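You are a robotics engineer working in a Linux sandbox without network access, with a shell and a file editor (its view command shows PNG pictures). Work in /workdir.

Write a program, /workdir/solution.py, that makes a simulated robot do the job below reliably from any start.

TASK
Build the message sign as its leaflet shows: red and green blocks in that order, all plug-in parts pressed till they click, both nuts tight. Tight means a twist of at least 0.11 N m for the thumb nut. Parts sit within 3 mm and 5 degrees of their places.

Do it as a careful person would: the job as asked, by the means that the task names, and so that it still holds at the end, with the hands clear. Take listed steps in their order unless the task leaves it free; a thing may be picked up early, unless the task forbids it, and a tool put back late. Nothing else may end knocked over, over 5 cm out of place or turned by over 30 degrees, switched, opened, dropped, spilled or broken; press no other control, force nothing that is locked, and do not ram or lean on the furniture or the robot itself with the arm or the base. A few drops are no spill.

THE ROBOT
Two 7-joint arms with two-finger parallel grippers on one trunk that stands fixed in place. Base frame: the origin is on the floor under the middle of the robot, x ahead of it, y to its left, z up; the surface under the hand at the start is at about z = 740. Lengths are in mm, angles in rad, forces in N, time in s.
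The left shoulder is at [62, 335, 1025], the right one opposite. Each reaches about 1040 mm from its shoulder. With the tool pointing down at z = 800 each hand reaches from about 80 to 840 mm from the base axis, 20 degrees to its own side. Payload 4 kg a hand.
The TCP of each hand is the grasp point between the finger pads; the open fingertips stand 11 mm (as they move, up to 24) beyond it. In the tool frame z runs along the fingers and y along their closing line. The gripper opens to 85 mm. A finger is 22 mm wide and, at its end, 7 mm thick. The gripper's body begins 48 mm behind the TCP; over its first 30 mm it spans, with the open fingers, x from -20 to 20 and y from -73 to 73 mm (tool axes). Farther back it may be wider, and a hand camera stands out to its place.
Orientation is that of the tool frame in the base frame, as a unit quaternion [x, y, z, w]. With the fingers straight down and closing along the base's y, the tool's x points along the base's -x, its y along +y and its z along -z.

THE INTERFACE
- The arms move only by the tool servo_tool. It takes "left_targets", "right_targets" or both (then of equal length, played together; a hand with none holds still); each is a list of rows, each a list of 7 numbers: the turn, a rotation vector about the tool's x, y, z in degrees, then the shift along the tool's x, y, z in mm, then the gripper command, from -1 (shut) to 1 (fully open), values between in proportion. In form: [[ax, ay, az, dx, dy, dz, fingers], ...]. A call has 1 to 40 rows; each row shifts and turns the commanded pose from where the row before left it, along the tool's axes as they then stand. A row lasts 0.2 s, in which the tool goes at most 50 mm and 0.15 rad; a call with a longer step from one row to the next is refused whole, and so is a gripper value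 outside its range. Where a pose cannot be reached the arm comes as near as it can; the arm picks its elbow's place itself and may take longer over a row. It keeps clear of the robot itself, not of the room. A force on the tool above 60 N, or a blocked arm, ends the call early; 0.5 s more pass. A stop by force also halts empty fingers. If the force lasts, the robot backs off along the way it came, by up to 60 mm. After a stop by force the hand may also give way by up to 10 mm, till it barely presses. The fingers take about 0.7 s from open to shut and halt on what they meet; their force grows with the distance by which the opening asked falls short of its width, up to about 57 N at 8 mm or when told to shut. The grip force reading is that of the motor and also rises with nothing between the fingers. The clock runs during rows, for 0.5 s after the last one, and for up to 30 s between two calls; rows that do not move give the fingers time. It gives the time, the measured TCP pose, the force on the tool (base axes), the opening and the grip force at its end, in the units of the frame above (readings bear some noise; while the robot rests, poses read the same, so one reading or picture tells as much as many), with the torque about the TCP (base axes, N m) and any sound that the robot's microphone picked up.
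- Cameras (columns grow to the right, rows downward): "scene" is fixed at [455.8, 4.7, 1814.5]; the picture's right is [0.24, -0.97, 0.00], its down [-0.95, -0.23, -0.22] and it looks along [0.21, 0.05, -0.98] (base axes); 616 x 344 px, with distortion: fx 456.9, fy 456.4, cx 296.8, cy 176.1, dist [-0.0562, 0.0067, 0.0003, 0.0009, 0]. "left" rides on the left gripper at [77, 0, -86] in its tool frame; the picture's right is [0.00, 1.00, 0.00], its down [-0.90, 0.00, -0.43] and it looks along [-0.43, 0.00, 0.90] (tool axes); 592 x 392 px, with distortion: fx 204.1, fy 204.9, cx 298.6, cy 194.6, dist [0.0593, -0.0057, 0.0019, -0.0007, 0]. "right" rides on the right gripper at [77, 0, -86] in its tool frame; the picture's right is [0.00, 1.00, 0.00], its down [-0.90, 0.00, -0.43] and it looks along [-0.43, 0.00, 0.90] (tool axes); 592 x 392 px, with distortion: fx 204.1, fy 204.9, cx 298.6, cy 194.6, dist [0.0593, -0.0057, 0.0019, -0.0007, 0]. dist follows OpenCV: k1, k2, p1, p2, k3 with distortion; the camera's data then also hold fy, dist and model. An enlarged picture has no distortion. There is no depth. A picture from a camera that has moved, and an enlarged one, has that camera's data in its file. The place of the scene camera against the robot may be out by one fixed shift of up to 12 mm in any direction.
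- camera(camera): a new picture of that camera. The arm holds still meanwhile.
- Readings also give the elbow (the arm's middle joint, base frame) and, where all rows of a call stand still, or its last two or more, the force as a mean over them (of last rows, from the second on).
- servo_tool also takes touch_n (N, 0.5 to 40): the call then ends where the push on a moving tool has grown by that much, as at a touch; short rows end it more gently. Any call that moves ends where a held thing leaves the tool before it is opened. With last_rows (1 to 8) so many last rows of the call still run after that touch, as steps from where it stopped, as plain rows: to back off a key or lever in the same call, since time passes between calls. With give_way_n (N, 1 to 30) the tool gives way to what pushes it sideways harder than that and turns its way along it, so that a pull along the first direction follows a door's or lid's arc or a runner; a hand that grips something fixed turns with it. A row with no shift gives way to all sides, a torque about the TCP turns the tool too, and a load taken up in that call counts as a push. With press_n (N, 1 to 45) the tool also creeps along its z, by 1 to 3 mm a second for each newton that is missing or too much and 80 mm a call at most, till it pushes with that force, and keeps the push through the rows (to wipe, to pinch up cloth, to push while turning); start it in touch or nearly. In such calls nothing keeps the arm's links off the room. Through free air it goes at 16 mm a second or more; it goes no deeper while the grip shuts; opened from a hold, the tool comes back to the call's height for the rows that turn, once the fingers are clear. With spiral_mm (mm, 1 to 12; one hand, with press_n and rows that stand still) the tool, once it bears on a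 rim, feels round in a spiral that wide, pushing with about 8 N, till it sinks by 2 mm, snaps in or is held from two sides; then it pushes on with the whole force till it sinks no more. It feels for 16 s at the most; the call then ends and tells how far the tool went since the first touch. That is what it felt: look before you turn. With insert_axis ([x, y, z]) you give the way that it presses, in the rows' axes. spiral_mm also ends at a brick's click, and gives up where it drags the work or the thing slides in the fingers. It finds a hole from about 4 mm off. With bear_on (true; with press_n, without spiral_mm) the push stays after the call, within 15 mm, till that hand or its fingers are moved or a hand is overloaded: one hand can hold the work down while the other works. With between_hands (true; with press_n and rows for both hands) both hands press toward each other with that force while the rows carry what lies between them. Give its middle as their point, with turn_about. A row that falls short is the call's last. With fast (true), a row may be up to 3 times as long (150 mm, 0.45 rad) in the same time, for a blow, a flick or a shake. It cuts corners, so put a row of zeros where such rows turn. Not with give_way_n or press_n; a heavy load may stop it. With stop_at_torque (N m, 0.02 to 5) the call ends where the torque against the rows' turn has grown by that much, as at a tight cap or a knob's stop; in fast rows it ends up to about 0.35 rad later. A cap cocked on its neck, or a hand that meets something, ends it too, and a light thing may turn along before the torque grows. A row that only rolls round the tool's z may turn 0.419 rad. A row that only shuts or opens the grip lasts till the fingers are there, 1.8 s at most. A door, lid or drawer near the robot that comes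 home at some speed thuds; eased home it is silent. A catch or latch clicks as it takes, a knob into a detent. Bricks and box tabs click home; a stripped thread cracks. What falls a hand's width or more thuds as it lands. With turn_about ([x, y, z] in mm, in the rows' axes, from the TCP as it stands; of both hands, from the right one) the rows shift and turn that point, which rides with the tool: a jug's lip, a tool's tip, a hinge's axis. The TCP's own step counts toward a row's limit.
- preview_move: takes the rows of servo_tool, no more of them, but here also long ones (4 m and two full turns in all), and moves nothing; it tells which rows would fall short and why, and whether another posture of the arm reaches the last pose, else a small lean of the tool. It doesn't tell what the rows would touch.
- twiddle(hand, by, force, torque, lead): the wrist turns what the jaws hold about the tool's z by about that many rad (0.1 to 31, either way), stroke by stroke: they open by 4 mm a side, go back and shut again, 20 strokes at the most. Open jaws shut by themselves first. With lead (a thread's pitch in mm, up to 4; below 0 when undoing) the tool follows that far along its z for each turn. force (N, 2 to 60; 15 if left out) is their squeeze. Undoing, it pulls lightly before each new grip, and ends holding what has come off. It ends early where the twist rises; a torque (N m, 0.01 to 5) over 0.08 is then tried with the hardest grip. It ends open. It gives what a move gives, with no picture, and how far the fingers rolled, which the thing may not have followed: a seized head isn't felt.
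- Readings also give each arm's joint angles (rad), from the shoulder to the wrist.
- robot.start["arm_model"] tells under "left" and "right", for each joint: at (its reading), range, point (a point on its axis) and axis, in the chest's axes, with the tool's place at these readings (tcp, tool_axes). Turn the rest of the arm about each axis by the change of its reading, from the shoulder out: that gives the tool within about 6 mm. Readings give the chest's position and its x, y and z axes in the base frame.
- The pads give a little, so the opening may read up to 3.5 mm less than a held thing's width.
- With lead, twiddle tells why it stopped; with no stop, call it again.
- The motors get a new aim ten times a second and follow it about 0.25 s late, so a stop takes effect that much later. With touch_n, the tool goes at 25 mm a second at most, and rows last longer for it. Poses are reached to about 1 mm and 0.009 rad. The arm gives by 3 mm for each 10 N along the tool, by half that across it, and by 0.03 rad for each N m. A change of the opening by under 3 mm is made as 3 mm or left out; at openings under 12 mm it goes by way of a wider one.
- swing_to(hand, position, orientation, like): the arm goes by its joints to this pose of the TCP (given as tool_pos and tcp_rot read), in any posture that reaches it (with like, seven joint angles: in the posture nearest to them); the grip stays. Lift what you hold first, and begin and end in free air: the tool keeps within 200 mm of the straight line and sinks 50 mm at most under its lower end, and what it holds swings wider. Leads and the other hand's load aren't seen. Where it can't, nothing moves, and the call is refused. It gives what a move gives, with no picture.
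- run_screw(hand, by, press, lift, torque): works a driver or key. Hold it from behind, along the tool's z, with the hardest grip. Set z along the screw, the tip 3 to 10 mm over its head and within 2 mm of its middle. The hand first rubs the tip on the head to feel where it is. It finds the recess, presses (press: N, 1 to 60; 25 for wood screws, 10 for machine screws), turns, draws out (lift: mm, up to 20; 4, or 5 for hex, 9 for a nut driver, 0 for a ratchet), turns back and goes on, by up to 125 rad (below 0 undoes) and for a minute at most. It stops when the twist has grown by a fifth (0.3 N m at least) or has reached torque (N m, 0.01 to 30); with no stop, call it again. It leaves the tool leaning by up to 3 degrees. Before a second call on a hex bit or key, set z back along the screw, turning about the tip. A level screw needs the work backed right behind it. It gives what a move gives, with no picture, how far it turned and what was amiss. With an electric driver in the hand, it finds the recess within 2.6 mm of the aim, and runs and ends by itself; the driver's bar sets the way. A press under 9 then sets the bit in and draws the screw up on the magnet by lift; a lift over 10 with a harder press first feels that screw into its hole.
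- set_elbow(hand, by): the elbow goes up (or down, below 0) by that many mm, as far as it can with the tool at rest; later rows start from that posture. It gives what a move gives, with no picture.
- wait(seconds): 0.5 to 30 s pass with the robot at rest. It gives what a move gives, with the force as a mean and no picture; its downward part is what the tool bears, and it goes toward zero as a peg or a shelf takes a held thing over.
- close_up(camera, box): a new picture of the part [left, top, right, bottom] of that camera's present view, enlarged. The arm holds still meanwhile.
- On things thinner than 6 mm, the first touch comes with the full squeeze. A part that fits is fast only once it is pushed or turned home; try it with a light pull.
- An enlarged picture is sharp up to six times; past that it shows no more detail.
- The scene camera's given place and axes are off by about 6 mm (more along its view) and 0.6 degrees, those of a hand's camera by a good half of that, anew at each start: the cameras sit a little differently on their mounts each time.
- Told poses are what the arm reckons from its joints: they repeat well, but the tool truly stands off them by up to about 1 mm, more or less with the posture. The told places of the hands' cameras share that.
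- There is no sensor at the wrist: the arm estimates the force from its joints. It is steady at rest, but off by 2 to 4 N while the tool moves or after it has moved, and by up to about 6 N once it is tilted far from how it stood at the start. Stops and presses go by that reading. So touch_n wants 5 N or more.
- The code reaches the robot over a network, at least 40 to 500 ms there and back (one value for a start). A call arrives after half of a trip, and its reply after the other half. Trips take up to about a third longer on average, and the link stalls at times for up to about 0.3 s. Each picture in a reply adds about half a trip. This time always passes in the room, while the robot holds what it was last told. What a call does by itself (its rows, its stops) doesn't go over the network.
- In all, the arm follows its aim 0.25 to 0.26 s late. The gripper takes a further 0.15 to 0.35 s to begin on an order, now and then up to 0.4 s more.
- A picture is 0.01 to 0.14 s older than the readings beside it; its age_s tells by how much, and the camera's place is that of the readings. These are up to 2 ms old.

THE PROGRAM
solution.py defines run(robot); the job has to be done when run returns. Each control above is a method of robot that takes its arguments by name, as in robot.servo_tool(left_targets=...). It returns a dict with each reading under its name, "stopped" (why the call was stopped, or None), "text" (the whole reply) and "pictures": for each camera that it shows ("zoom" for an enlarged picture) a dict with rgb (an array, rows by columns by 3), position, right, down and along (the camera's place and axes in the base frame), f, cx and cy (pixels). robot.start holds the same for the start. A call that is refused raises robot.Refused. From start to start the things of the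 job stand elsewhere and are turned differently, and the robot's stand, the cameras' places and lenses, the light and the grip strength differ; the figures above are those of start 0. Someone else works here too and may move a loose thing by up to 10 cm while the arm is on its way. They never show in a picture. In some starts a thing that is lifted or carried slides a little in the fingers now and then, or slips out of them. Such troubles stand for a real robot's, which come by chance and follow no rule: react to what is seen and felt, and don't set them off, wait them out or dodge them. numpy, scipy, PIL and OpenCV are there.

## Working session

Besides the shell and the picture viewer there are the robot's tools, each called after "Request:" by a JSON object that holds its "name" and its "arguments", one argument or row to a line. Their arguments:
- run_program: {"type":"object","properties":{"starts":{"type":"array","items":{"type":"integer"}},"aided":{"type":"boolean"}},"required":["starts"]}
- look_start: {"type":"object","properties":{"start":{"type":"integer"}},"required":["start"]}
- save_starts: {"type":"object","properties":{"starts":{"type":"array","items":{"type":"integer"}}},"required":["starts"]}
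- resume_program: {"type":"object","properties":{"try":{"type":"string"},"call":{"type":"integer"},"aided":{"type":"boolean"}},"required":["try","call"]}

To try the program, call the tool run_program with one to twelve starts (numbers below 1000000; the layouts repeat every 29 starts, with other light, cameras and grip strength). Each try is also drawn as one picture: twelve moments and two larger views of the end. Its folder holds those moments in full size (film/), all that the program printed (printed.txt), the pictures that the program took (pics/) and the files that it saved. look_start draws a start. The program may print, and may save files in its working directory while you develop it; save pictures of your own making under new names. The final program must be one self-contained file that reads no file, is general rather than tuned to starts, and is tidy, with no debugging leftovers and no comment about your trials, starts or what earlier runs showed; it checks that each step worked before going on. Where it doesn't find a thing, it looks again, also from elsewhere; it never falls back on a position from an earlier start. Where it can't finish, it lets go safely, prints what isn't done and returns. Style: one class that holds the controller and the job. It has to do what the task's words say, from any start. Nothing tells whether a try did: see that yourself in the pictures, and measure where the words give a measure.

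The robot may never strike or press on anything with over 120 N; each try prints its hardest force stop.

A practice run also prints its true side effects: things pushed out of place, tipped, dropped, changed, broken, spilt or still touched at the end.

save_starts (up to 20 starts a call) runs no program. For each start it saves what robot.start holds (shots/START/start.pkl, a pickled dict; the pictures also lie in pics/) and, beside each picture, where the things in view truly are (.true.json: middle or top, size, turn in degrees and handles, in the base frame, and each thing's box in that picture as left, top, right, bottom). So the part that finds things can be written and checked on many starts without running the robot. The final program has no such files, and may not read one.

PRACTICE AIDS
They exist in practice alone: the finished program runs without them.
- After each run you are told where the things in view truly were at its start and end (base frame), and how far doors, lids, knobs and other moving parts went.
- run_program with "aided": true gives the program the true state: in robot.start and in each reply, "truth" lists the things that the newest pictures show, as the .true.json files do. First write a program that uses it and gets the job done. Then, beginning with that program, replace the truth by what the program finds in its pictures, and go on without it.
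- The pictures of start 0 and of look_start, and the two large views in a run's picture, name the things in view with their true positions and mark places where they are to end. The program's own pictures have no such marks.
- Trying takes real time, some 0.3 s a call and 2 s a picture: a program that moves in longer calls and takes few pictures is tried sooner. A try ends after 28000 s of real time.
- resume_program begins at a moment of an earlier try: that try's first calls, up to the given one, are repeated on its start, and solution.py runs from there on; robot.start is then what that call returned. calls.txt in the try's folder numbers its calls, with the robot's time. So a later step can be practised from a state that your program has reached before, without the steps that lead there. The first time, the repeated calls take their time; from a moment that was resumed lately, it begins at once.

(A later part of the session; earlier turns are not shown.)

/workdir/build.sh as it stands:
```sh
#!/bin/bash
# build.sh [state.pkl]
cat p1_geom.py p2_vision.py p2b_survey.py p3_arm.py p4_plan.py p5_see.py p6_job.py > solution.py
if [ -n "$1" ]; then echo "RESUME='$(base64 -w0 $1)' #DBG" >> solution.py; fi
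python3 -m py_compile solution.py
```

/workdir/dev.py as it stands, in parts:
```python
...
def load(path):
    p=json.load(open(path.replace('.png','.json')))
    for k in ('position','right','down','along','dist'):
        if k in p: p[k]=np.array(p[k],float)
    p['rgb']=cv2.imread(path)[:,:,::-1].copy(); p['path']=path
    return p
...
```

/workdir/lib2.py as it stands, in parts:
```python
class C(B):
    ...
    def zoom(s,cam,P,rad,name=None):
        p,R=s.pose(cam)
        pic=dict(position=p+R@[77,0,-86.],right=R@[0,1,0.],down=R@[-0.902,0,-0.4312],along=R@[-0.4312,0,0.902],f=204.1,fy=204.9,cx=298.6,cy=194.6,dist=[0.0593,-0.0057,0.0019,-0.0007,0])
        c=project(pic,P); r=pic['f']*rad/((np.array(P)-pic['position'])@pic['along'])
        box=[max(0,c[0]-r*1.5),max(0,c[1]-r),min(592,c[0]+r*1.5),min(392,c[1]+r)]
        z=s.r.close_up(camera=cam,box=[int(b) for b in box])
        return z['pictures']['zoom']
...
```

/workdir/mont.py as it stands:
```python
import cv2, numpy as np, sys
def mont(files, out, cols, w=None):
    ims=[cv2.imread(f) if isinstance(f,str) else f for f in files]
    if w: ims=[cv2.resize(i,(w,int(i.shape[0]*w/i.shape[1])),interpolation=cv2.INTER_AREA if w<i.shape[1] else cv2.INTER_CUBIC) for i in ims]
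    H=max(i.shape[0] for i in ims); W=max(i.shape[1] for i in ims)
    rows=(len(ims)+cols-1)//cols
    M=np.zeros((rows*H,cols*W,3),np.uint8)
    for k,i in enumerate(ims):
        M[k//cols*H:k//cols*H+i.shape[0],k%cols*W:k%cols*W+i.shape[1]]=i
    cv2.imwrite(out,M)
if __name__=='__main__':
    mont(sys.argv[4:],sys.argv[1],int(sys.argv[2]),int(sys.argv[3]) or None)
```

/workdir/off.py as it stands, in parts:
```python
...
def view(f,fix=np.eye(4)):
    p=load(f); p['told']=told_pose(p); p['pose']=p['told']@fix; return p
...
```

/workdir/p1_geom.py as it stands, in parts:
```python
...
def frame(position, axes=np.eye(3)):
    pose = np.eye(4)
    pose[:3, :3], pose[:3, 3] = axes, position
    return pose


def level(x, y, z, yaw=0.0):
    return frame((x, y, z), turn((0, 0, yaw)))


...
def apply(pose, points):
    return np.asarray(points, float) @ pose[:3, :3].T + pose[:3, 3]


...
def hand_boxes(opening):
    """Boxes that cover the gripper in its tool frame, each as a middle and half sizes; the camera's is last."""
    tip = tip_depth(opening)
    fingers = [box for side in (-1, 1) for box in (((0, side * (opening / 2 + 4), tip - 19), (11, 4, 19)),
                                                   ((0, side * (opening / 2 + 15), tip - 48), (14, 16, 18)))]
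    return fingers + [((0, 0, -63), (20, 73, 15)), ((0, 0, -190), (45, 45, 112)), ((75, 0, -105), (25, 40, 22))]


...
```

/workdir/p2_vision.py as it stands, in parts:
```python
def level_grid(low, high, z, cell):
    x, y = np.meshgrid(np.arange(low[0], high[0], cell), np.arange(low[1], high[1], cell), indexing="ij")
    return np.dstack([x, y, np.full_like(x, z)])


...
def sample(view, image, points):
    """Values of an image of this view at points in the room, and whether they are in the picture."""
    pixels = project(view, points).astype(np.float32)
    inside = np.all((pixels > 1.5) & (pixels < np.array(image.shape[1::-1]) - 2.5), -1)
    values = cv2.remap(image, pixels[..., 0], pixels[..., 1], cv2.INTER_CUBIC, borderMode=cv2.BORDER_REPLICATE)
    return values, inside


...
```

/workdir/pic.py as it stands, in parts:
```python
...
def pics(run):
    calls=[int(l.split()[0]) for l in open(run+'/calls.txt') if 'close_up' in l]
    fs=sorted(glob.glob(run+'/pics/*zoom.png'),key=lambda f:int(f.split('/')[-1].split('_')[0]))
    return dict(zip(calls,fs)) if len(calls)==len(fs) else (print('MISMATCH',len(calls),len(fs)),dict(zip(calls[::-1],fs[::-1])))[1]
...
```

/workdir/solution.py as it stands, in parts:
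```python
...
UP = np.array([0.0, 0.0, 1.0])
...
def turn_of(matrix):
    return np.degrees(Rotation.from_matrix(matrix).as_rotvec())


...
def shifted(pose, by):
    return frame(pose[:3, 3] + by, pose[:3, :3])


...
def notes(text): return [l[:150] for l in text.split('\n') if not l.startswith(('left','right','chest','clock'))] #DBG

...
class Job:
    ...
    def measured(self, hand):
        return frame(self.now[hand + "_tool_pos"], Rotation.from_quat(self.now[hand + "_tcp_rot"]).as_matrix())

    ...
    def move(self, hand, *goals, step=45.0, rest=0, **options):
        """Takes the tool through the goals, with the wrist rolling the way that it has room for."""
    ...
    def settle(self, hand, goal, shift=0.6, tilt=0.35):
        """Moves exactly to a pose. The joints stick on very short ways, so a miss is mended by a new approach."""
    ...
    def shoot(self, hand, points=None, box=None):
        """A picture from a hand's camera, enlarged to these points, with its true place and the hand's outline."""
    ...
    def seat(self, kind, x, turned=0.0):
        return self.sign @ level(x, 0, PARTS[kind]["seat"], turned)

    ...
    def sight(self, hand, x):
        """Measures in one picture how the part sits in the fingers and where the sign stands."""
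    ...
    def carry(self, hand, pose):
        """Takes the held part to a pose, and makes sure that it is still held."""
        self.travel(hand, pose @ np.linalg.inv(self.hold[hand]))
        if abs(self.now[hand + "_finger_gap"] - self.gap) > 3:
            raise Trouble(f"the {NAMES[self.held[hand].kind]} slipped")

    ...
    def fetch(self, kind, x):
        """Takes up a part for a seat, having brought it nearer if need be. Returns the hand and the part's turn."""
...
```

```bash
cd /workdir && cut -c1-250 runs/020_start6/printed.txt | head -70
```

```text
== step card -132 t 802 call 0
  locate card 0.67 0.9 [657.8 -58.5 740. ] 35.24
  locate card 0.64 0.86 [658.  -58.6 740.1] 35.23
pick card right 9.9 0 [ 0.3  0.1 -0.1] None
     [(0.76, -0.1, -0.6), (0.76, -0.3, -0.9), (0.26, 0.2, -7.3), (0.3, -0.1, -8.0)]
  held 0.76 [-0.12 -0.   -0.61] [-0.01  0.08 -0.04]
  sign 1.0 [537.05 -99.74 739.86] 95.17 [0.13 0.29 0.27]
lower card right 5.54 [-0.7 -0.9 -0.3] [0.37 0.16] [] False
     [(0.75, -0.1, -0.4), (0.75, -0.3, -0.7), (0.22, 0.2, -7.4), (0.24, -0.1, -7.9)]
  held 0.75 [-0.07 -0.   -0.41] [-0.03  0.23 -0.17]
  sign 1.0 [537.28 -99.62 739.8 ] 95.15 [0.12 0.31 0.26]
lower card right 5.84 [-1.2 -0.5  0. ] [ 0.16 -0.11] [] False
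     [(0.75, -0.2, -0.6), (0.75, -0.4, -1.0), (0.24, 0.1, -7.3), (0.26, -0.1, -8.0)]
  held 0.75 [-0.17 -0.   -0.63] [-0.01  0.24 -0.02]
  sign 1.0 [537.05 -99.67 739.82] 95.11 [0.13 0.3  0.27]
lower card right 5.39 [-0.4 -1.9 -0.8] [ 0.11 -0.25] [] False
     [(0.75, -0.2, -0.6), (0.75, -0.4, -0.9), (0.22, 0.1, -7.3), (0.24, -0.1, -7.9)]
  held 0.75 [-0.16 -0.   -0.63] [-0.01  0.25 -0.02]
  sign 1.0 [536.75 -99.83 739.82] 95.1 [0.13 0.3  0.27]
   settle [-0.65  0.23 -0.61] [-0.06 -0.1   0.31]
   settle [ 0.15 -0.37  0.29] [-0.16  0.3  -0.18]
lower card right 5.69 [0.2 0.  0.8] [ 0.05 -0.17] [] False
     [(0.78, -0.2, -0.6), (0.76, -0.4, -0.9), (0.24, 0.1, -7.3), (0.25, -0.1, -8.0)]
  held 0.78 [-0.21  0.   -0.64] [0.01 0.34 0.07]
  sign 1.0 [536.8  -99.74 739.83] 95.08 [0.14 0.32 0.27]
lower card right 5.55 [ 1.1 -0.7  1.1] [ 0.14 -0.26] [] False
Looking again: the controller card does not go in.
stock [('rest', 422, 66, 99), ('rest', 676, -284, 92), ('rest', 749, 109, 86), ('surround', 396, -296, 82), ('bezel', 676, -284, 92), ('window', 749, 109, 86), ('card', 620, 0, 0), ('nut', 600, -486, 0), ('nut', 376, -198, 0)]
  locate card 0.77 0.91 [620.3   0.2 739.9] 0.04
  locate card 0.63 0.88 [619.9   0.2 740.2] -0.02
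pick card right 9.8 0 [ 0.1  0.1 -0. ] None
     [(0.75, -0.2, -1.1), (0.75, -0.3, -1.4), (0.23, 0.2, -7.9), (0.24, -0.0, -8.5)]
  held 0.75 [-0.17 -0.   -1.15] [0.02 0.21 0.1 ]
  sign 1.0 [536.89 -99.94 739.82] 95.08 [0.13 0.31 0.27]
lower card right 4.97 [0.1 0.9 1. ] [0.14 0.63] [] False
     [(0.75, -0.2, -1.1), (0.75, -0.3, -1.4), (0.25, 0.2, -7.9), (0.24, -0.0, -8.5)]
  held 0.75 [-0.16  0.   -1.14] [0.02 0.36 0.12]
  sign 1.0 [537.04 -99.93 739.86] 95.07 [0.14 0.31 0.27]
lower card right 4.91 [-0.8 -0.5 -1.1] [0.5  0.41] [] False
     [(0.81, -0.1, -2.8), (0.81, -0.3, -3.1), (0.8, -0.5, -3.4), (0.25, 0.1, -10.0)]
  held 0.81 [-0.15  0.   -2.77] [0.02 0.7  0.18]
  sign 1.0 [ 537.11 -100.01  739.84] 95.01 [0.14 0.31 0.27]
lower card right 5.3 [ 0.3 -0.6  0.5] [ 0.86 -0.28] [] False
     [(0.81, -0.2, -2.9), (0.8, -0.4, -3.3), (0.8, -0.5, -3.6), (0.22, 0.1, -10.1)]
  held 0.81 [-0.18 -0.   -2.94] [0.01 0.44 0.08]
  sign 1.0 [537.32 -99.97 739.85] 95.06 [0.13 0.31 0.27]
lower card right 4.93 [ 0.5 -0.2  0.1] [ 0.55 -0.  ] [] False
     [(0.8, -0.1, -2.8), (0.8, -0.3, -3.1), (0.8, -0.5, -3.4), (0.25, 0.1, -10.0)]
  held 0.8 [-0.09  0.   -2.79] [0.01 0.55 0.11]
  sign 1.0 [ 537.17 -100.16  739.83] 95.09 [0.13 0.31 0.27]
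   settle [ 0.6  -0.16 -0.19] [-0.12  0.15 -0.04]
lower card right 5.11 [1.2 0.5 0.3] [0.1  0.14] [] False
Looking again: the controller card does not go in.
stock [('rest', 422, 66, 99), ('rest', 676, -284, 92), ('rest', 749, 109, 86), ('surround', 396, -296, 82), ('bezel', 676, -284, 92), ('window', 749, 109, 86), ('card', 621, 0, 0), ('nut', 600, -486, 0), ('nut', 376, -198, 0)]
  locate card 0.77 0.93 [621.    0.5 739.9] 0.06
  locate card 0.69 0.87 [620.7   0.5 740.2] 0.09
pick card right 9.8 0 [0.1 0.5 0.2] None
     [(0.75, -0.2, -0.6), (0.75, -0.4, -0.9), (0.23, 0.2, -7.4), (0.24, -0.1, -8.1)]
  held 0.75 [-0.18  0.   -0.6 ] [0.02 0.51 0.12]
  sign 1.0 [ 536.85 -100.1   739.82] 95.04 [0.13 0.3  0.26]
lower card right 5.43 [ 0.  -1.3  0.7] [0.35 0.26] [] False
     [(0.77, -0.2, -0.6), (0.77, -0.4, -0.9), (0.23, 0.1, -7.6), (0.25, -0.2, -8.2)]
  held 0.77 [-0.18  0.   -0.6 ] [0.02 0.55 0.07]
  sign 1.0 [537.03 -99.92 739.85] 95.02 [0.13 0.3  0.27]
lower card right 5.87 [-0.3 -1.6  1.5] [0.43 0.1 ] [] False
     [(0.75, -0.2, -0.6), (0.75, -0.4, -0.9), (0.21, 0.1, -7.5), (0.22, -0.2, -8.3)]
  held 0.75 [-0.16  0.   -0.58] [0.02 0.54 0.11]
  sign 1.0 [ 537.04 -100.04  739.85] 95.06 [0.14 0.31 0.27]
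lower card right 5.88 [ 0.2 -0.2 -0.1] [ 0.03 -0.18] [] False
     [(0.75, -0.2, -0.6), (0.75, -0.4, -0.9), (0.24, 0.1, -7.5), (0.23, -0.2, -8.2)]
```

View /workdir/runs/020_start6/film.png

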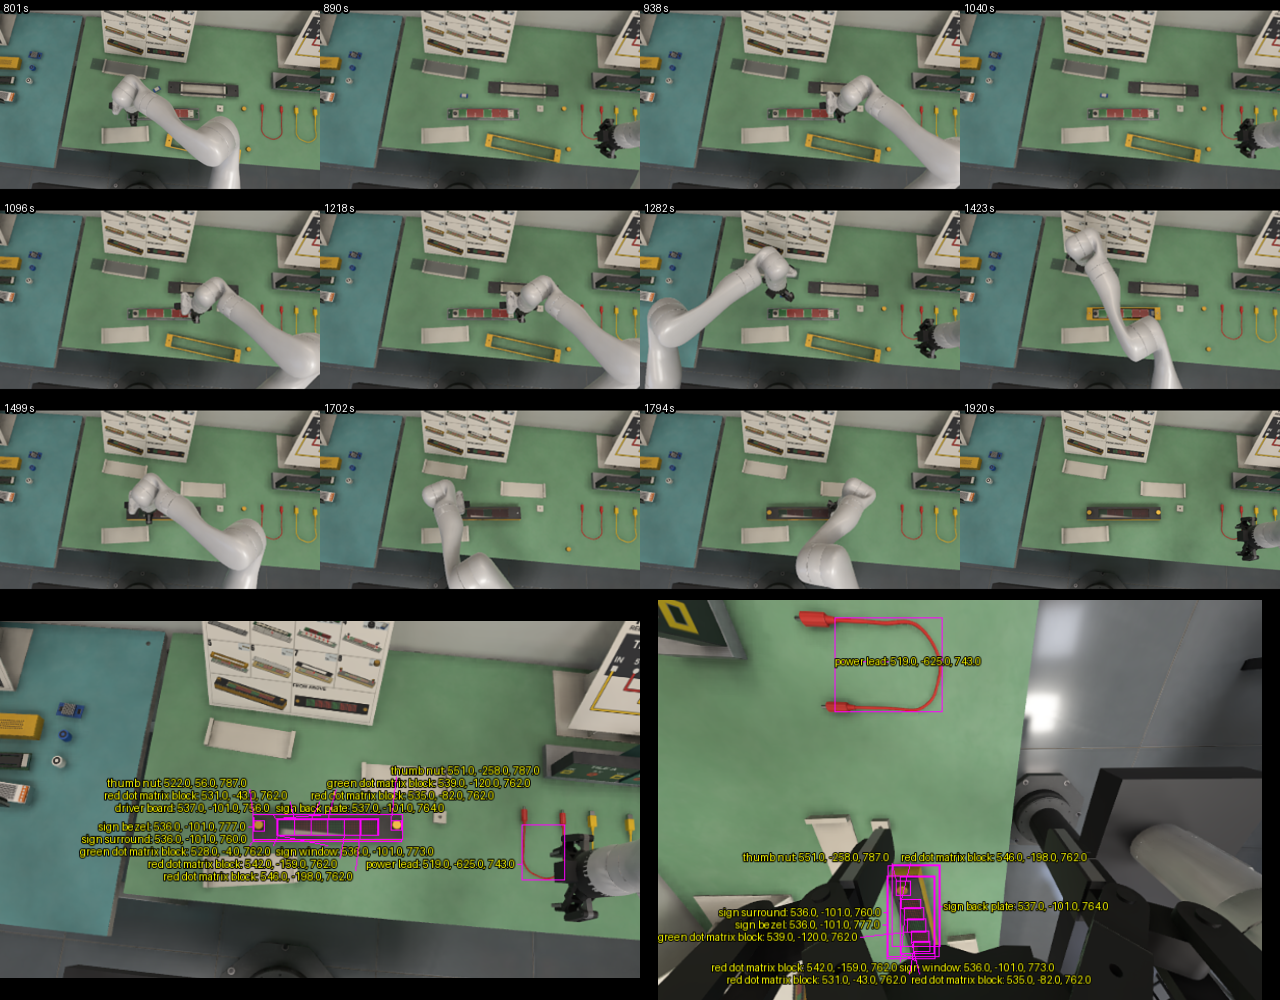

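```bash
cd /workdir && cut -c1-220 runs/020_start6/printed.txt | sed -n '70,135p' | grep -v "^     \["
```

```text
  held 0.75 [-0.16  0.   -0.57] [0.01 0.53 0.1 ]
  sign 1.0 [ 537.   -100.03  739.83] 95.04 [0.13 0.31 0.27]
lower card right 5.63 [-0.3 -0.6  0.2] [ 0.29 -0.19] [] False
  held 0.76 [-0.17 -0.   -0.59] [0.01 0.54 0.06]
  sign 1.0 [ 536.97 -100.07  739.83] 95.06 [0.13 0.31 0.27]
lower card right 5.92 [-0.1 -0.6  0.2] [0.2  0.34] [] False
Looking again: the controller card does not go in.
stock [('rest', 422, 66, 99), ('rest', 676, -284, 92), ('rest', 749, 109, 86), ('surround', 396, -298, 82), ('bezel', 676, -284, 92), ('window', 749, 109, 86), ('card', 620, -1, 0), ('nut', 600, -486, 0), ('nut', 416, -5
  locate card 0.77 0.95 [620.   -0.2 739.9] 0.17
  locate card 0.68 0.87 [619.8  -0.4 740.2] 0.11
pick card right 9.8 0 [ 0.1 -0.2  0.2] None
  held 0.75 [-0.21  0.   -0.2 ] [0.01 0.31 0.04]
  sign 0.99 [ 536.74 -100.05  739.84] 95.07 [0.13 0.3  0.27]
lower card right 5.79 [-0.3 -0.1  0.5] [0.9  0.53] [] False
  held 0.78 [-0.44  0.01 -0.64] [-0.01  0.12 -0.11]
  sign 1.0 [ 537.26 -100.17  739.87] 95.01 [0.14 0.3  0.27]
   settle [0.84 0.11 0.1 ] [-0.08 -0.1  -0.01]
lower card right 5.2 [-0.6 -0.6 -0.5] [ 0.44 -0.39] [] False
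  held 0.74 [-0.25  0.   -0.28] [0.03 0.13 0.19]
  sign 1.0 [ 537.25 -100.39  739.82] 95.01 [0.12 0.3  0.26]
lower card right 5.85 [ 0.  -0.5 -1.2] [0.16 0.45] [] False
  held 0.75 [-0.19  0.   -0.31] [0.02 0.25 0.14]
  sign 1.0 [ 537.08 -100.33  739.85] 94.96 [0.13 0.3  0.27]
lower card right 5.47 [ 0.1  0.3 -0.4] [ 0.52 -0.09] [] False
  held 0.75 [-0.2   0.   -0.32] [0.02 0.25 0.17]
  sign 1.0 [ 537.09 -100.19  739.84] 94.96 [0.13 0.3  0.27]
   settle [ 0.63  0.17 -0.44] [-0.14 -0.16 -0.01]
   settle [ 0.33 -0.23  0.66] [0.34 0.02 0.15]
   settle [-0.37  0.77 -0.44] [-0.15  0.    0.15]
lower card right 5.26 [-0.1 -0.7  0.6] [0.43 0.77] [] False
Looking again: the controller card does not go in.
stock [('rest', 422, 66, 99), ('rest', 676, -284, 92), ('rest', 749, 109, 86), ('surround', 396, -296, 82), ('bezel', 676, -284, 92), ('window', 749, 109, 86), ('card', 620, 0, 0), ('nut', 600, -486, 0), ('nut', 412, -51
  locate card 0.77 0.94 [620.4   0.2 739.9] 0.07
  locate card 0.64 0.89 [620.2   0.1 740.3] 0.08
pick card right 9.8 0 [ 0.6 -0.6 -0. ] None
  held 0.75 [ 0.3   0.   -1.61] [0.01 0.29 0.07]
  sign 1.0 [ 537.21 -100.39  739.83] 94.95 [0.12 0.31 0.27]
   settle [-0.58  0.59  0.3 ] [-0.18 -0.01 -0.09]
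   settle [ 0.12 -0.01  0.7 ] [-0.26 -0.1   0.23]
   settle [ 0.42  0.39 -0.4 ] [-0.35  0.14  0.07]
lower card right 3.5 [ 1.1 -0.9  0.4] [0.32 0.29] [] False
  held 0.75 [ 0.27  0.   -1.57] [0.   0.79 0.06]
  sign 1.0 [ 537.23 -100.37  739.86] 94.97 [0.13 0.3  0.27]
lower card right 3.49 [ 0.  -0.9 -1. ] [ 0.32 -0.09] [] False
  press 25 False [-6.  -3.9 25.6]
  press 45 False [-11.3  -6.1  44.6]
  push False [-12.8  -8.   50.6]
SHORT right  [ 0.98 -0.1   5.8 ] 0.5183062460908971 229.56430016732446 []
  push False [-14.5  -8.8  56.4]
SHORT right stopped in row 2 (right hand): the force on the tool passed its limit at 65 N (the readings are from after the stop); the commanded pose is now the measured one [0.28 0.07 3.  ] 0.11457971968191868 230.269908
  push False [-2.2 -1.6  4.2]
  CHECK card 0.49 [ 2.18 -1.3   3.4 ] [-0.12 -5.74  0.23]
NOT SEEN IN PLACE card False
== step surround 0 t 1341 call 391
  locate surround 0.74 0.84 [ 394.1 -293.3  739.8] 82.67
  locate surround 0.83 0.62 [ 393.9 -293.1  740. ] 82.65
pick surround right 9.6 0 [0.2 0.3 0.2] None
```

```bash
cd /workdir && python3 - <<'E'
import json,glob
f=sorted(glob.glob('shots/6/pics/*.true.json'))
for g in f[:1]:
    d=json.load(open(g))
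    for t in (d if isinstance(d,list) else d.get('things',d)):
        if any(k in str(t) for k in ('card','buzzer','red dot')): print(t)
E
cat pic.py; ls runs/020_start6/pics | head -20
```

```text
{'name': 'red dot matrix block', 'centre': [560.0, 288.0, 747.0], 'size': [38.0, 38.0, 14.0], 'yaw': -139.0, 'tilt': 0, 'foot_top_z': [740.0, 754.0], 'box': [314, 170, 344, 200]}
{'name': 'red dot matrix block', 'centre': [570.0, -424.0, 747.0], 'size': [38.0, 38.0, 14.0], 'yaw': -108.0, 'tilt': 0, 'foot_top_z': [740.0, 754.0]}
{'name': 'red dot matrix block', 'centre': [658.0, 92.0, 747.0], 'size': [38.0, 38.0, 14.0], 'yaw': 11.0, 'tilt': 0, 'foot_top_z': [740.0, 754.0], 'box': [213, 220, 239, 242]}
{'name': 'red dot matrix block', 'centre': [413.0, 323.0, 747.0], 'size': [38.0, 38.0, 14.0], 'yaw': -49.0, 'tilt': 0, 'foot_top_z': [740.0, 754.0], 'box': [341, 70, 380, 113]}
{'name': 'controller card', 'centre': [658.0, -59.0, 747.0], 'size': [20.0, 38.0, 14.0], 'yaw': -145.0, 'tilt': 0, 'foot_top_z': [740.0, 754.0], 'box': [137, 222, 159, 238]}
{'name': 'buzzer', 'centre': [610.0, -277.0, 748.0], 'size': [18.0, 18.0, 15.0], 'yaw': -124.0, 'tilt': 0, 'foot_top_z': [740.0, 755.0], 'box': [-8, 205, 13, 217]}
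import glob,sys
def pics(run):
    calls=[int(l.split()[0]) for l in open(run+'/calls.txt') if 'close_up' in l]
    fs=sorted(glob.glob(run+'/pics/*zoom.png'),key=lambda f:int(f.split('/')[-1].split('_')[0]))
    return dict(zip(calls,fs)) if len(calls)==len(fs) else (print('MISMATCH',len(calls),len(fs)),dict(zip(calls[::-1],fs[::-1])))[1]
if __name__=='__main__':
    from mont import mont
    P=pics(sys.argv[1]); a,b=int(sys.argv[2]),int(sys.argv[3]); ks=sorted(k for k in P if a<=k<=b); print(ks)
    n=int(sys.argv[4]) if sys.argv[4:] else 3
    mont([P[k] for k in ks],'tmp/m.png',n,1290//n)
1001_zoom.json
1001_zoom.png
1006_zoom.json
1006_zoom.png
1014_zoom.json
1014_zoom.png
1026_zoom.json
1026_zoom.png
1030_zoom.json
1030_zoom.png
1032_zoom.json
1032_zoom.png
1040_zoom.json
1040_zoom.png
1053_zoom.json
1053_zoom.png
1055_zoom.json
1055_zoom.png
1058_zoom.json
1058_zoom.png
```

```bash
cd /workdir && python3 pic.py runs/020_start6 494 520 2
```

```text
MISMATCH 193 94
[496, 499, 507, 516]
```

View /workdir/tmp/m.png

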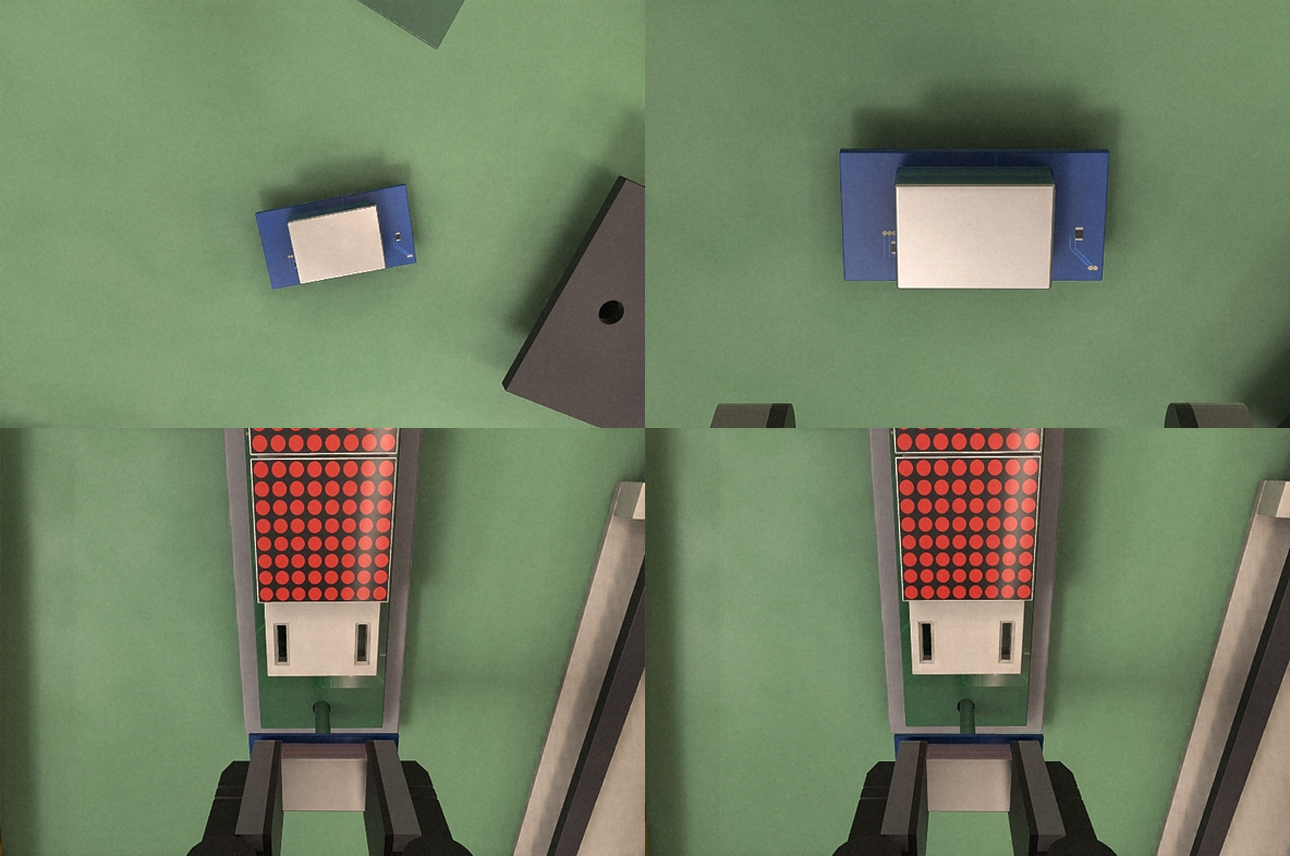

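```bash
cd /workdir && cat tmp/cd.py | head -40; ls runs/020_start6/pics | sort -n | head -8; python3 - <<'E'
import json
print(json.load(open('/workdir/runs/020_start6/pics/'+sorted(__import__('os').listdir('/workdir/runs/020_start6/pics'),key=lambda f:int(f.split('_')[0]))[4])))
E
```

```text
import sys,pickle; sys.path.insert(0,'/workdir')
exec(open('/workdir/off.py').read())
from pic import pics
d=pickle.load(open('runs/016_start6/state_493.pkl','rb'))[0]
P=pics('runs/016_start6')
def V(f,hand,gap):
    v=view(f,d['fix'][hand]); v['tool']=v['told']@np.linalg.inv(d['mount'][hand]); v['boxes']=[(v['tool']@frame(m),np.add(h,1.)) for m,h in hand_boxes(gap)[:-1]]; return v
vs=[V(P[496],'right',85),V(P[499],'right',35)]
low=[V(f,h,85) for f,h in zip(sorted(glob.glob('runs/018_start6/pics/*zoom.png'))[2:],('right','left','left','right'))]
g=level(657.9,-58.5,740,35.27); part=PARTS['card']
pcb=dict(part,edges=part['edges'][part['edges'][:,8]==1]); chip=dict(part,edges=part['edges'][part['edges'][:,8]==0])
for nm,m in (('pcb',pcb),('chip',chip),('all',part)):
    for vv in (vs[:1],vs[1:],vs+low[::3]):
        p,a,l=fit(m,vv,g,(2,2,2 if len(vv)>1 else .05,.1,.1,2)); print(nm,len(vv),round(a,2),(np.linalg.inv(g)@p)[:3,3])
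ims=[]
for c in (507,516,543):
    v=V(P[c],'right',20); g2=v['tool']@np.linalg.inv(shifted(grasp_of('card'),(0.4,0,-0.6)))
    for doubt in ((2,.5,1,1,3,1),(.4,.5,2.5,.5,1,1)):
        p,a,l=fit(part,[v],g2,doubt); ch=np.linalg.inv(g2)@p; print(c,round(a,2),ch[:3,3],turn_of(ch[:3,:3]))
    ims.append(draw(v,part,g2)[250:392,200:400])
mont(ims,'tmp/m.png',3,430)
540_zoom.json
540_zoom.png
543_zoom.json
543_zoom.png
546_zoom.json
546_zoom.png
554_zoom.json
554_zoom.pngTraceback (most recent call last):
  File "<stdin>", line 2, in <module>
    return loads(fp.read(),
                 ~~~~~~~^^
  File "<frozen codecs>", line 325, in decode
UnicodeDecodeError: 'utf-8' codec can't decode byte 0x89 in position 0: invalid start byte
```

```bash
cd /workdir && cat off.py; cat > tmp/cd2.py <<'E'
import sys,pickle; sys.path.insert(0,'/workdir')
exec(open('/workdir/off.py').read())
from pic import pics
d=pickle.load(open('runs/016_start6/state_493.pkl','rb'))[0]
P=pics('runs/020_start6')
def V(f,hand,gap):
    v=view(f,d['fix'][hand]); v['tool']=v['told']@np.linalg.inv(d['mount'][hand]); v['boxes']=[(v['tool']@frame(m),np.add(h,1.)) for m,h in hand_boxes(gap)[:-1]]; return v
v=V(P[507],'right',20)
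sign=level(537.05,-99.74,739.86,95.17)
# rectified view of the socket top
g=level_grid((-175,-30),(-100,30),20,0.08); im=sample(v,np.float32(v['rgb']),apply(sign,g))[0].clip(0,255).astype(np.uint8).copy()
for x in (-132-6.2,-132,-132+6.2,-143,-115.5): cv2.line(im,(0,int((x+175)/.08)),(30,int((x+175)/.08)),(255,0,0),1); cv2.line(im,(360,int((x+175)/.08)),(390,int((x+175)/.08)),(255,0,0),1)
for y in (-12.9,12.9): cv2.line(im,(int((y+30)/.08),380),(int((y+30)/.08),440),(255,0,0),1)
cv2.imwrite('tmp/m.png',im[...,::-1])
E
python3 tmp/cd2.py
```

```text
exec(open('/workdir/p1_geom.py').read()+open('/workdir/p2_vision.py').read()+open('/workdir/p2b_survey.py').read())
import glob,json,time
from dev import load,grid as gridim,edges as edges1d
from mont import mont
np.set_printoptions(suppress=True,precision=2,linewidth=170)
def view(f,fix=np.eye(4)):
    p=load(f); p['told']=told_pose(p); p['pose']=p['told']@fix; return p
def show(p): return np.r_[p[:3,3],yaw_and_lean(p@frame((0,0,0),DOWN))[0],yaw_and_lean(p@frame((0,0,0),DOWN))[1]]
def draw(v,part,pose):
    im=np.ascontiguousarray(v['rgb'][:,:,::-1]).copy()
    l,n=silhouette(v,part["edges"],pose)
    for x,y in project(v,apply(pose,l)):
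        if 0<=x<im.shape[1]-1 and 0<=y<im.shape[0]-1: im[int(round(y)),int(round(x))]=(255,0,255)
    return im
def ortho(v,pose,w,h,res):
    X=np.arange(-w/2,w/2+1e-6,res);Y=np.arange(h/2,-h/2-1e-6,-res)
    P=apply(pose,np.dstack([*np.meshgrid(X,Y),np.zeros((len(Y),len(X)))]))
    return sample(v,v['rgb'],P)[0]
import pickle
def boxed(v,hand,fix=np.eye(4),gap=85):
    st=pickle.load(open('/workdir/shots/0/start.pkl','rb'))
    mount=np.linalg.inv(frame(st[hand+'_tool_pos'],Rotation.from_quat(st[hand+'_tcp_rot']).as_matrix()))@told_pose(st['pictures'][hand])
    v['tool']=v['told']@np.linalg.inv(mount); v['pose']=v['told']@fix
    v['boxes']=[(v['tool']@frame(m),np.add(h,1.)) for m,h in hand_boxes(gap)[:-1]]; return v
MISMATCH 193 94
```

View /workdir/tmp/m.png

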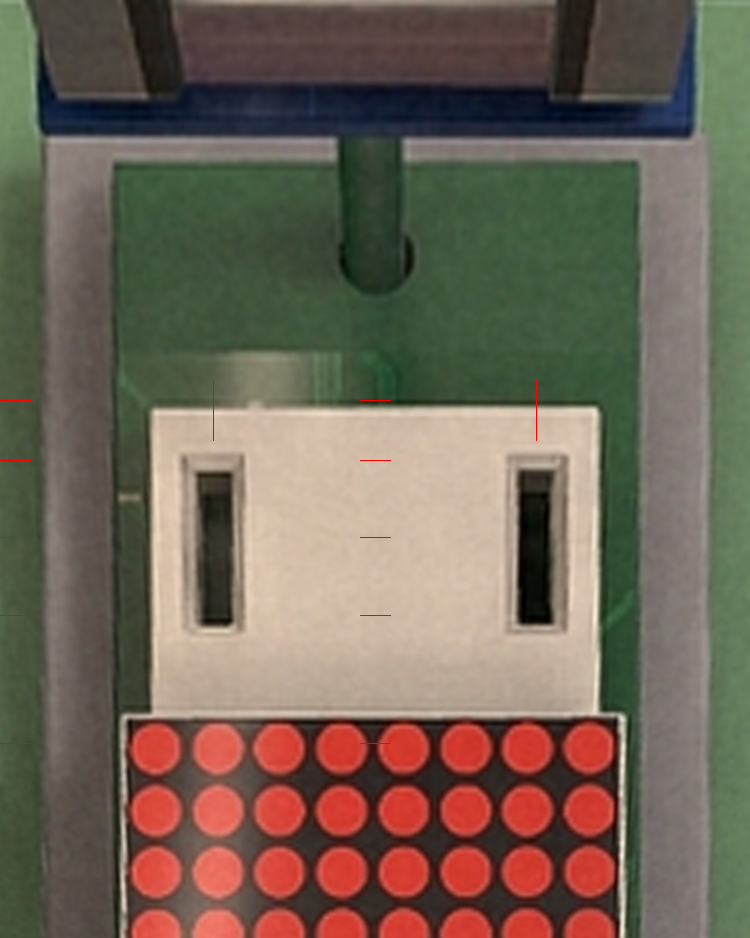

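```bash
cd /workdir && python3 - <<'E'
import glob
from mont import mont
fs=sorted(glob.glob('runs/018_start6/pics/*zoom.png')); print(fs)
mont(fs[2:6],'tmp/m.png',2,640)
E
```

```text
['runs/018_start6/pics/540_zoom.png', 'runs/018_start6/pics/543_zoom.png', 'runs/018_start6/pics/546_zoom.png', 'runs/018_start6/pics/553_zoom.png', 'runs/018_start6/pics/558_zoom.png', 'runs/018_start6/pics/564_zoom.png']
```

View /workdir/tmp/m.png

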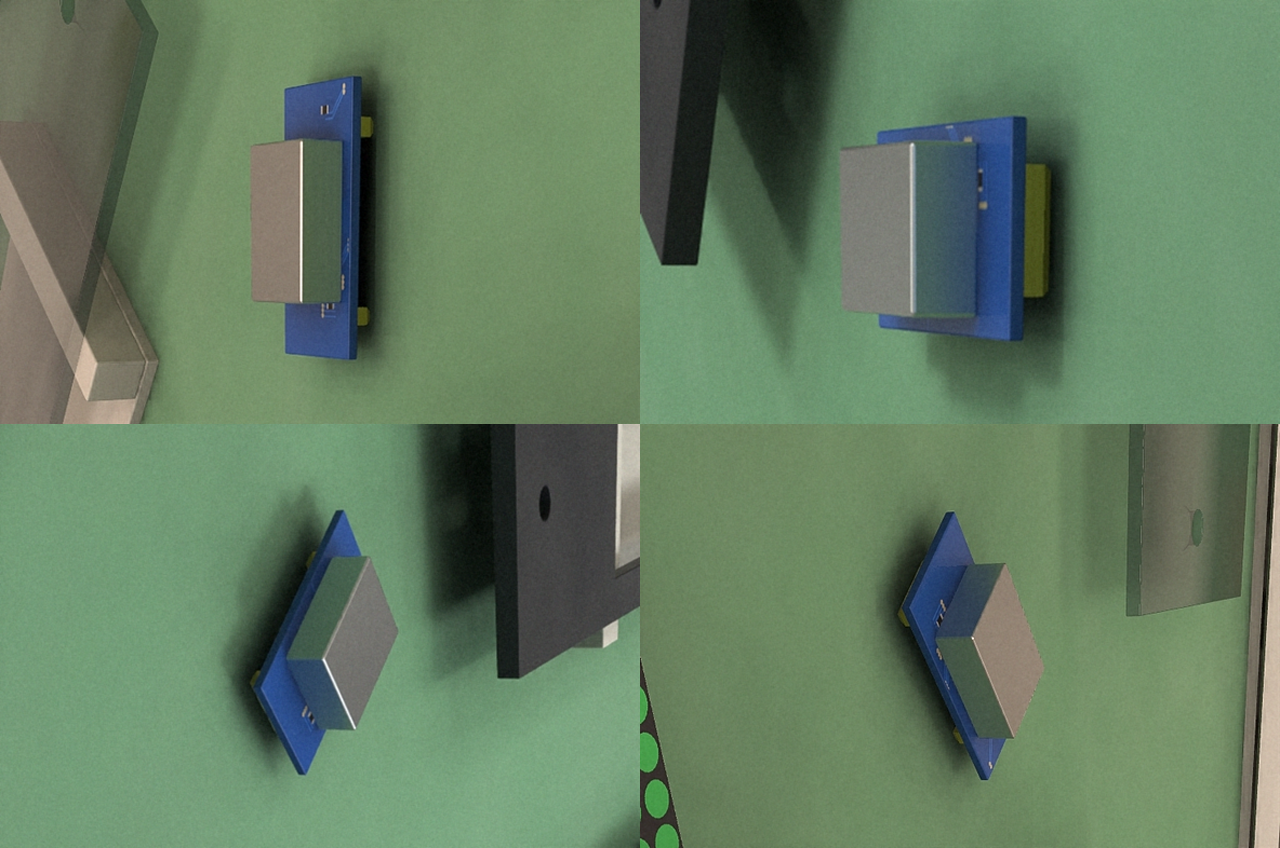

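```bash
cd /workdir && ./build.sh runs/016_start6/state_493.pkl && cat >> solution.py <<'E'
def test(self):
    kind,x="card",-132
    hand,turned=self.fetch(kind,x)
    print('turned',turned)
    self.carry(hand, self.seat(kind, x, turned) @ frame((-20,0,42)))
    self.sight(hand,x)
    def tool(h,dx=0,dy=0): return shifted(self.seat(kind, x, turned)@frame((dx,dy,0)), h * UP) @ np.linalg.inv(self.hold[hand])
    def rel(): 
        m=np.linalg.inv(self.seat(kind,x,turned))@self.measured(hand)@self.hold[hand]; return m[:3,3].round(2),turn_of(m[:3,:3]).round(2)
    for dx,dy in ((0,0),(1,0),(-1,0),(0,1),(0,-1),(1,1),(-1,-1),(1,-1),(-1,1),(2,0),(-2,0)):
        self.move(hand,tool(25,dx,dy)); self.settle(hand,tool(11,dx,dy)); a=rel()
        self.move(hand,tool(-1,dx,dy),step=3,touch_n=6)
        print(dx,dy,a,rel(),'snap' in self.heard)
    self.move(hand,tool(25)); self.carry(hand, self.seat(kind, x, turned) @ frame((-20,0,42))); self.sight(hand,x)
    self.move(hand,tool(25)); self.settle(hand,tool(11)); self.move(hand,tool(-1),step=3,touch_n=6); print(rel())
    self.move(hand,rest=2,press_n=25,spiral_mm=3); print(rel(),notes(self.heard),self.heard[-700:])
    self.shoot(hand)
Job.run=test
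E
```

```text
(no output)
```

Request:
{"name": "resume_program", "arguments": {
  "try": "016_start6",
  "call": 493
}}

```text
start 6: the program ran to its end; ended at 888 s after 60 calls; force stops 0; side effects: sign card is still touched; picture: runs/021_start6/film.png
truly, at the start (base frame, mm): sign back plate middle [538.0, -100.0, 764.0], turned -85.0 degrees; driver board middle [423.0, 68.0, 758.0], turned -81.0 degrees; sign surround middle [394.0, -294.0, 752.0], turned -97.0 degrees; sign window middle [748.0, 109.0, 755.0], turned -94.0 degrees; sign bezel middle [678.0, -285.0, 756.0], turned -88.0 degrees; green dot matrix block middle [521.0, 174.0, 747.0], turned -32.0 degrees; red dot matrix block middle [560.0, 288.0, 747.0], turned -139.0 degrees; red dot matrix block middle [570.0, -424.0, 747.0], turned -108.0 degrees; green dot matrix block middle [497.0, -402.0, 747.0], turned 121.0 degrees; red dot matrix block middle [658.0, 92.0, 747.0], turned 11.0 degrees; red dot matrix block middle [413.0, 323.0, 747.0], turned -49.0 degrees; controller card middle [658.0, -59.0, 747.0], turned -145.0 degrees; buzzer middle [610.0, -277.0, 748.0], turned -124.0 degrees; thumb nut middle [599.0, -486.0, 747.0], turned -8.0 degrees; thumb nut middle [408.0, -507.0, 747.0], turned -18.0 degrees; parts rest middle [423.0, 68.0, 747.0], turned -81.0 degrees
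truly, at the end (base frame, mm): sign back plate middle [535.0, -98.0, 764.0], turned -86.0 degrees; driver board middle [535.0, -99.0, 756.0], turned -85.0 degrees; sign surround middle [394.0, -294.0, 752.0], turned -97.0 degrees; sign window middle [748.0, 109.0, 755.0], turned -94.0 degrees; sign bezel middle [678.0, -285.0, 756.0], turned -88.0 degrees; green dot matrix block middle [528.0, -2.0, 762.0], turned -85.0 degrees; red dot matrix block middle [534.0, -79.0, 762.0], turned 95.0 degrees; red dot matrix block middle [540.0, -157.0, 762.0], turned -85.0 degrees; green dot matrix block middle [537.0, -118.0, 762.0], turned -85.0 degrees; red dot matrix block middle [531.0, -41.0, 762.0], turned -85.0 degrees; red dot matrix block middle [543.0, -195.0, 762.0], turned -85.0 degrees; controller card middle [546.0, -230.0, 765.0], turned -85.0 degrees; buzzer middle [525.0, 33.0, 762.0], turned -29.0 degrees; thumb nut middle [408.0, -507.0, 747.0], turned -18.0 degrees; parts rest middle [678.0, -285.0, 747.0], turned -88.0 degrees; buzzer holder middle [590.0, -370.0, 745.0], turned -90.0 degrees
25,  4.45]), array([ 0.02,  0.12, -0.11])) False
1 0 (array([ 0.87, -0.04, 11.35]), array([ 0.02,  0.12, -0.11])) (array([ 0.86, -0.04,  4.95]), array([ 0.02,  0.12, -0.11])) False
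-1 0 (array([-0.97, -0.37, 11.06]), array([ 0.02,  0.12, -0.11])) (array([-1.06, -0.17,  4.76]), array([ 0.02,  0.12, -0.11])) False
0 1 (array([-0.04,  1.5 , 10.85]), array([-0.06,  0.2 , -0.11])) (array([-0.09,  0.55,  4.65]), array([ 0.02,  0.12, -0.11])) False
0 -1 (array([-0.52, -0.92, 10.85]), array([ 0.02,  0.12, -0.11])) (array([ 0.2 , -1.33,  4.65]), array([-0.06,  0.2 , -0.11])) False
1 1 (array([ 0.98,  0.61, 11.15]), array([-0.06,  0.2 , -0.11])) (array([0.94, 0.75, 4.15]), array([ 0.03,  0.28, -0.11])) False
-1 -1 (array([-0.93, -0.53, 10.86]), array([-0.06,  0.2 , -0.11])) (array([-0.69, -0.5 ,  4.35]), array([ 0.02,  0.12, -0.11])) False
   settle [-0.34 -1.06 -0.15] [-0.28  0.   -0.11]
1 -1 (array([ 1.04, -1.44, 11.25]), array([-0.31, -0.03, -0.11])) (array([ 0.7 , -1.27,  4.55]), array([-0.23,  0.05, -0.11])) False
-1 1 (array([-1.09,  0.64, 10.85]), array([ 0.01, -0.05, -0.11])) (array([-1.51,  0.48,  4.36]), array([ 0.01, -0.05, -0.11])) False
2 0 (array([ 2.2 ,  0.35, 10.95]), array([ 0.01, -0.05, -0.11])) (array([ 1.84, -0.22,  4.45]), array([ 0.01, -0.05, -0.11])) False
-2 0 (array([-1.79, -0.5 , 11.06]), array([ 0.01, -0.05, -0.11])) (array([-2.65,  0.08,  4.36]), array([ 0.01, -0.05, -0.11])) False
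     [(0.75, -0.3, -0.4), (0.75, -0.5, -0.7), (0.21, 0.1, -7.1), (0.24, -0.1, -7.7)]
  held 0.75 [-0.26  0.   -0.44] [0.03 0.25 0.2 ]
  sign 0.38 [536.58 -97.74 739.96] 95.11 [0.19 0.63 0.29]
(array([-0.64, -0.31,  4.56]), array([ 0.02,  0.15, -0.03]))
(array([1.04, 3.38, 2.36]), array([ 0.59,  0.2 , -0.19])) ['the right tool went since the first touch: [-3.5, 0.9, -2.1]'] ce: 0.0
left_joint angles: [-0.44, 0.298, 0.054, 1.656, -0.019, 1.187, -1.07]
left_elbow: [169.9, 388.1, 1427.1]
right_tool_pos: [545.9, -229.9, 789.4]
right_tcp_rot: [0.677, 0.736, -0.003, -0.004]
right_ft_force: [1.0, 1.3, 7.8]
right_mean force: [-0.08, -0.58, 8.58]
right_torque: [-0.21, -0.02, -0.21]
right_finger_gap: 22.0
right_grasp_force: 54.9
right_joint angles: [-0.124, 0.833, -0.534, 1.637, 0.531, 0.831, 1.019]
right_elbow: [366.0, -375.1, 1310.2]
right joints allow a turn about the tool's z of: [5.411, -2.443]
the right tool went since the first touch: [-3.5, 0.9, -2.1]
chest position: [-0.0, 0.3, 1024.8]
chest axes: [[1.0, 0.0, 0.0001], [0.0, 1.0, -0.0001], [-0.0001, 0.0001, 1.0]]
```

```bash
cd /workdir && python3 - <<'E'
import glob
from mont import mont
from pic import pics
fs=sorted(glob.glob('runs/021_start6/pics/*zoom.png')); print(fs)
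P=pics('runs/020_start6'); ks=[k for k in sorted(P) if 860<k<890]; print(ks)
mont([fs[-1],fs[-2]]+[P[k] for k in ks[:4]],'tmp/m.png',2,640)
E
```

```text
['runs/021_start6/pics/540_zoom.png', 'runs/021_start6/pics/543_zoom.png', 'runs/021_start6/pics/546_zoom.png', 'runs/021_start6/pics/554_zoom.png', 'runs/021_start6/pics/596_zoom.png', 'runs/021_start6/pics/601_zoom.png']
MISMATCH 193 94
[868, 884, 887, 889]
```

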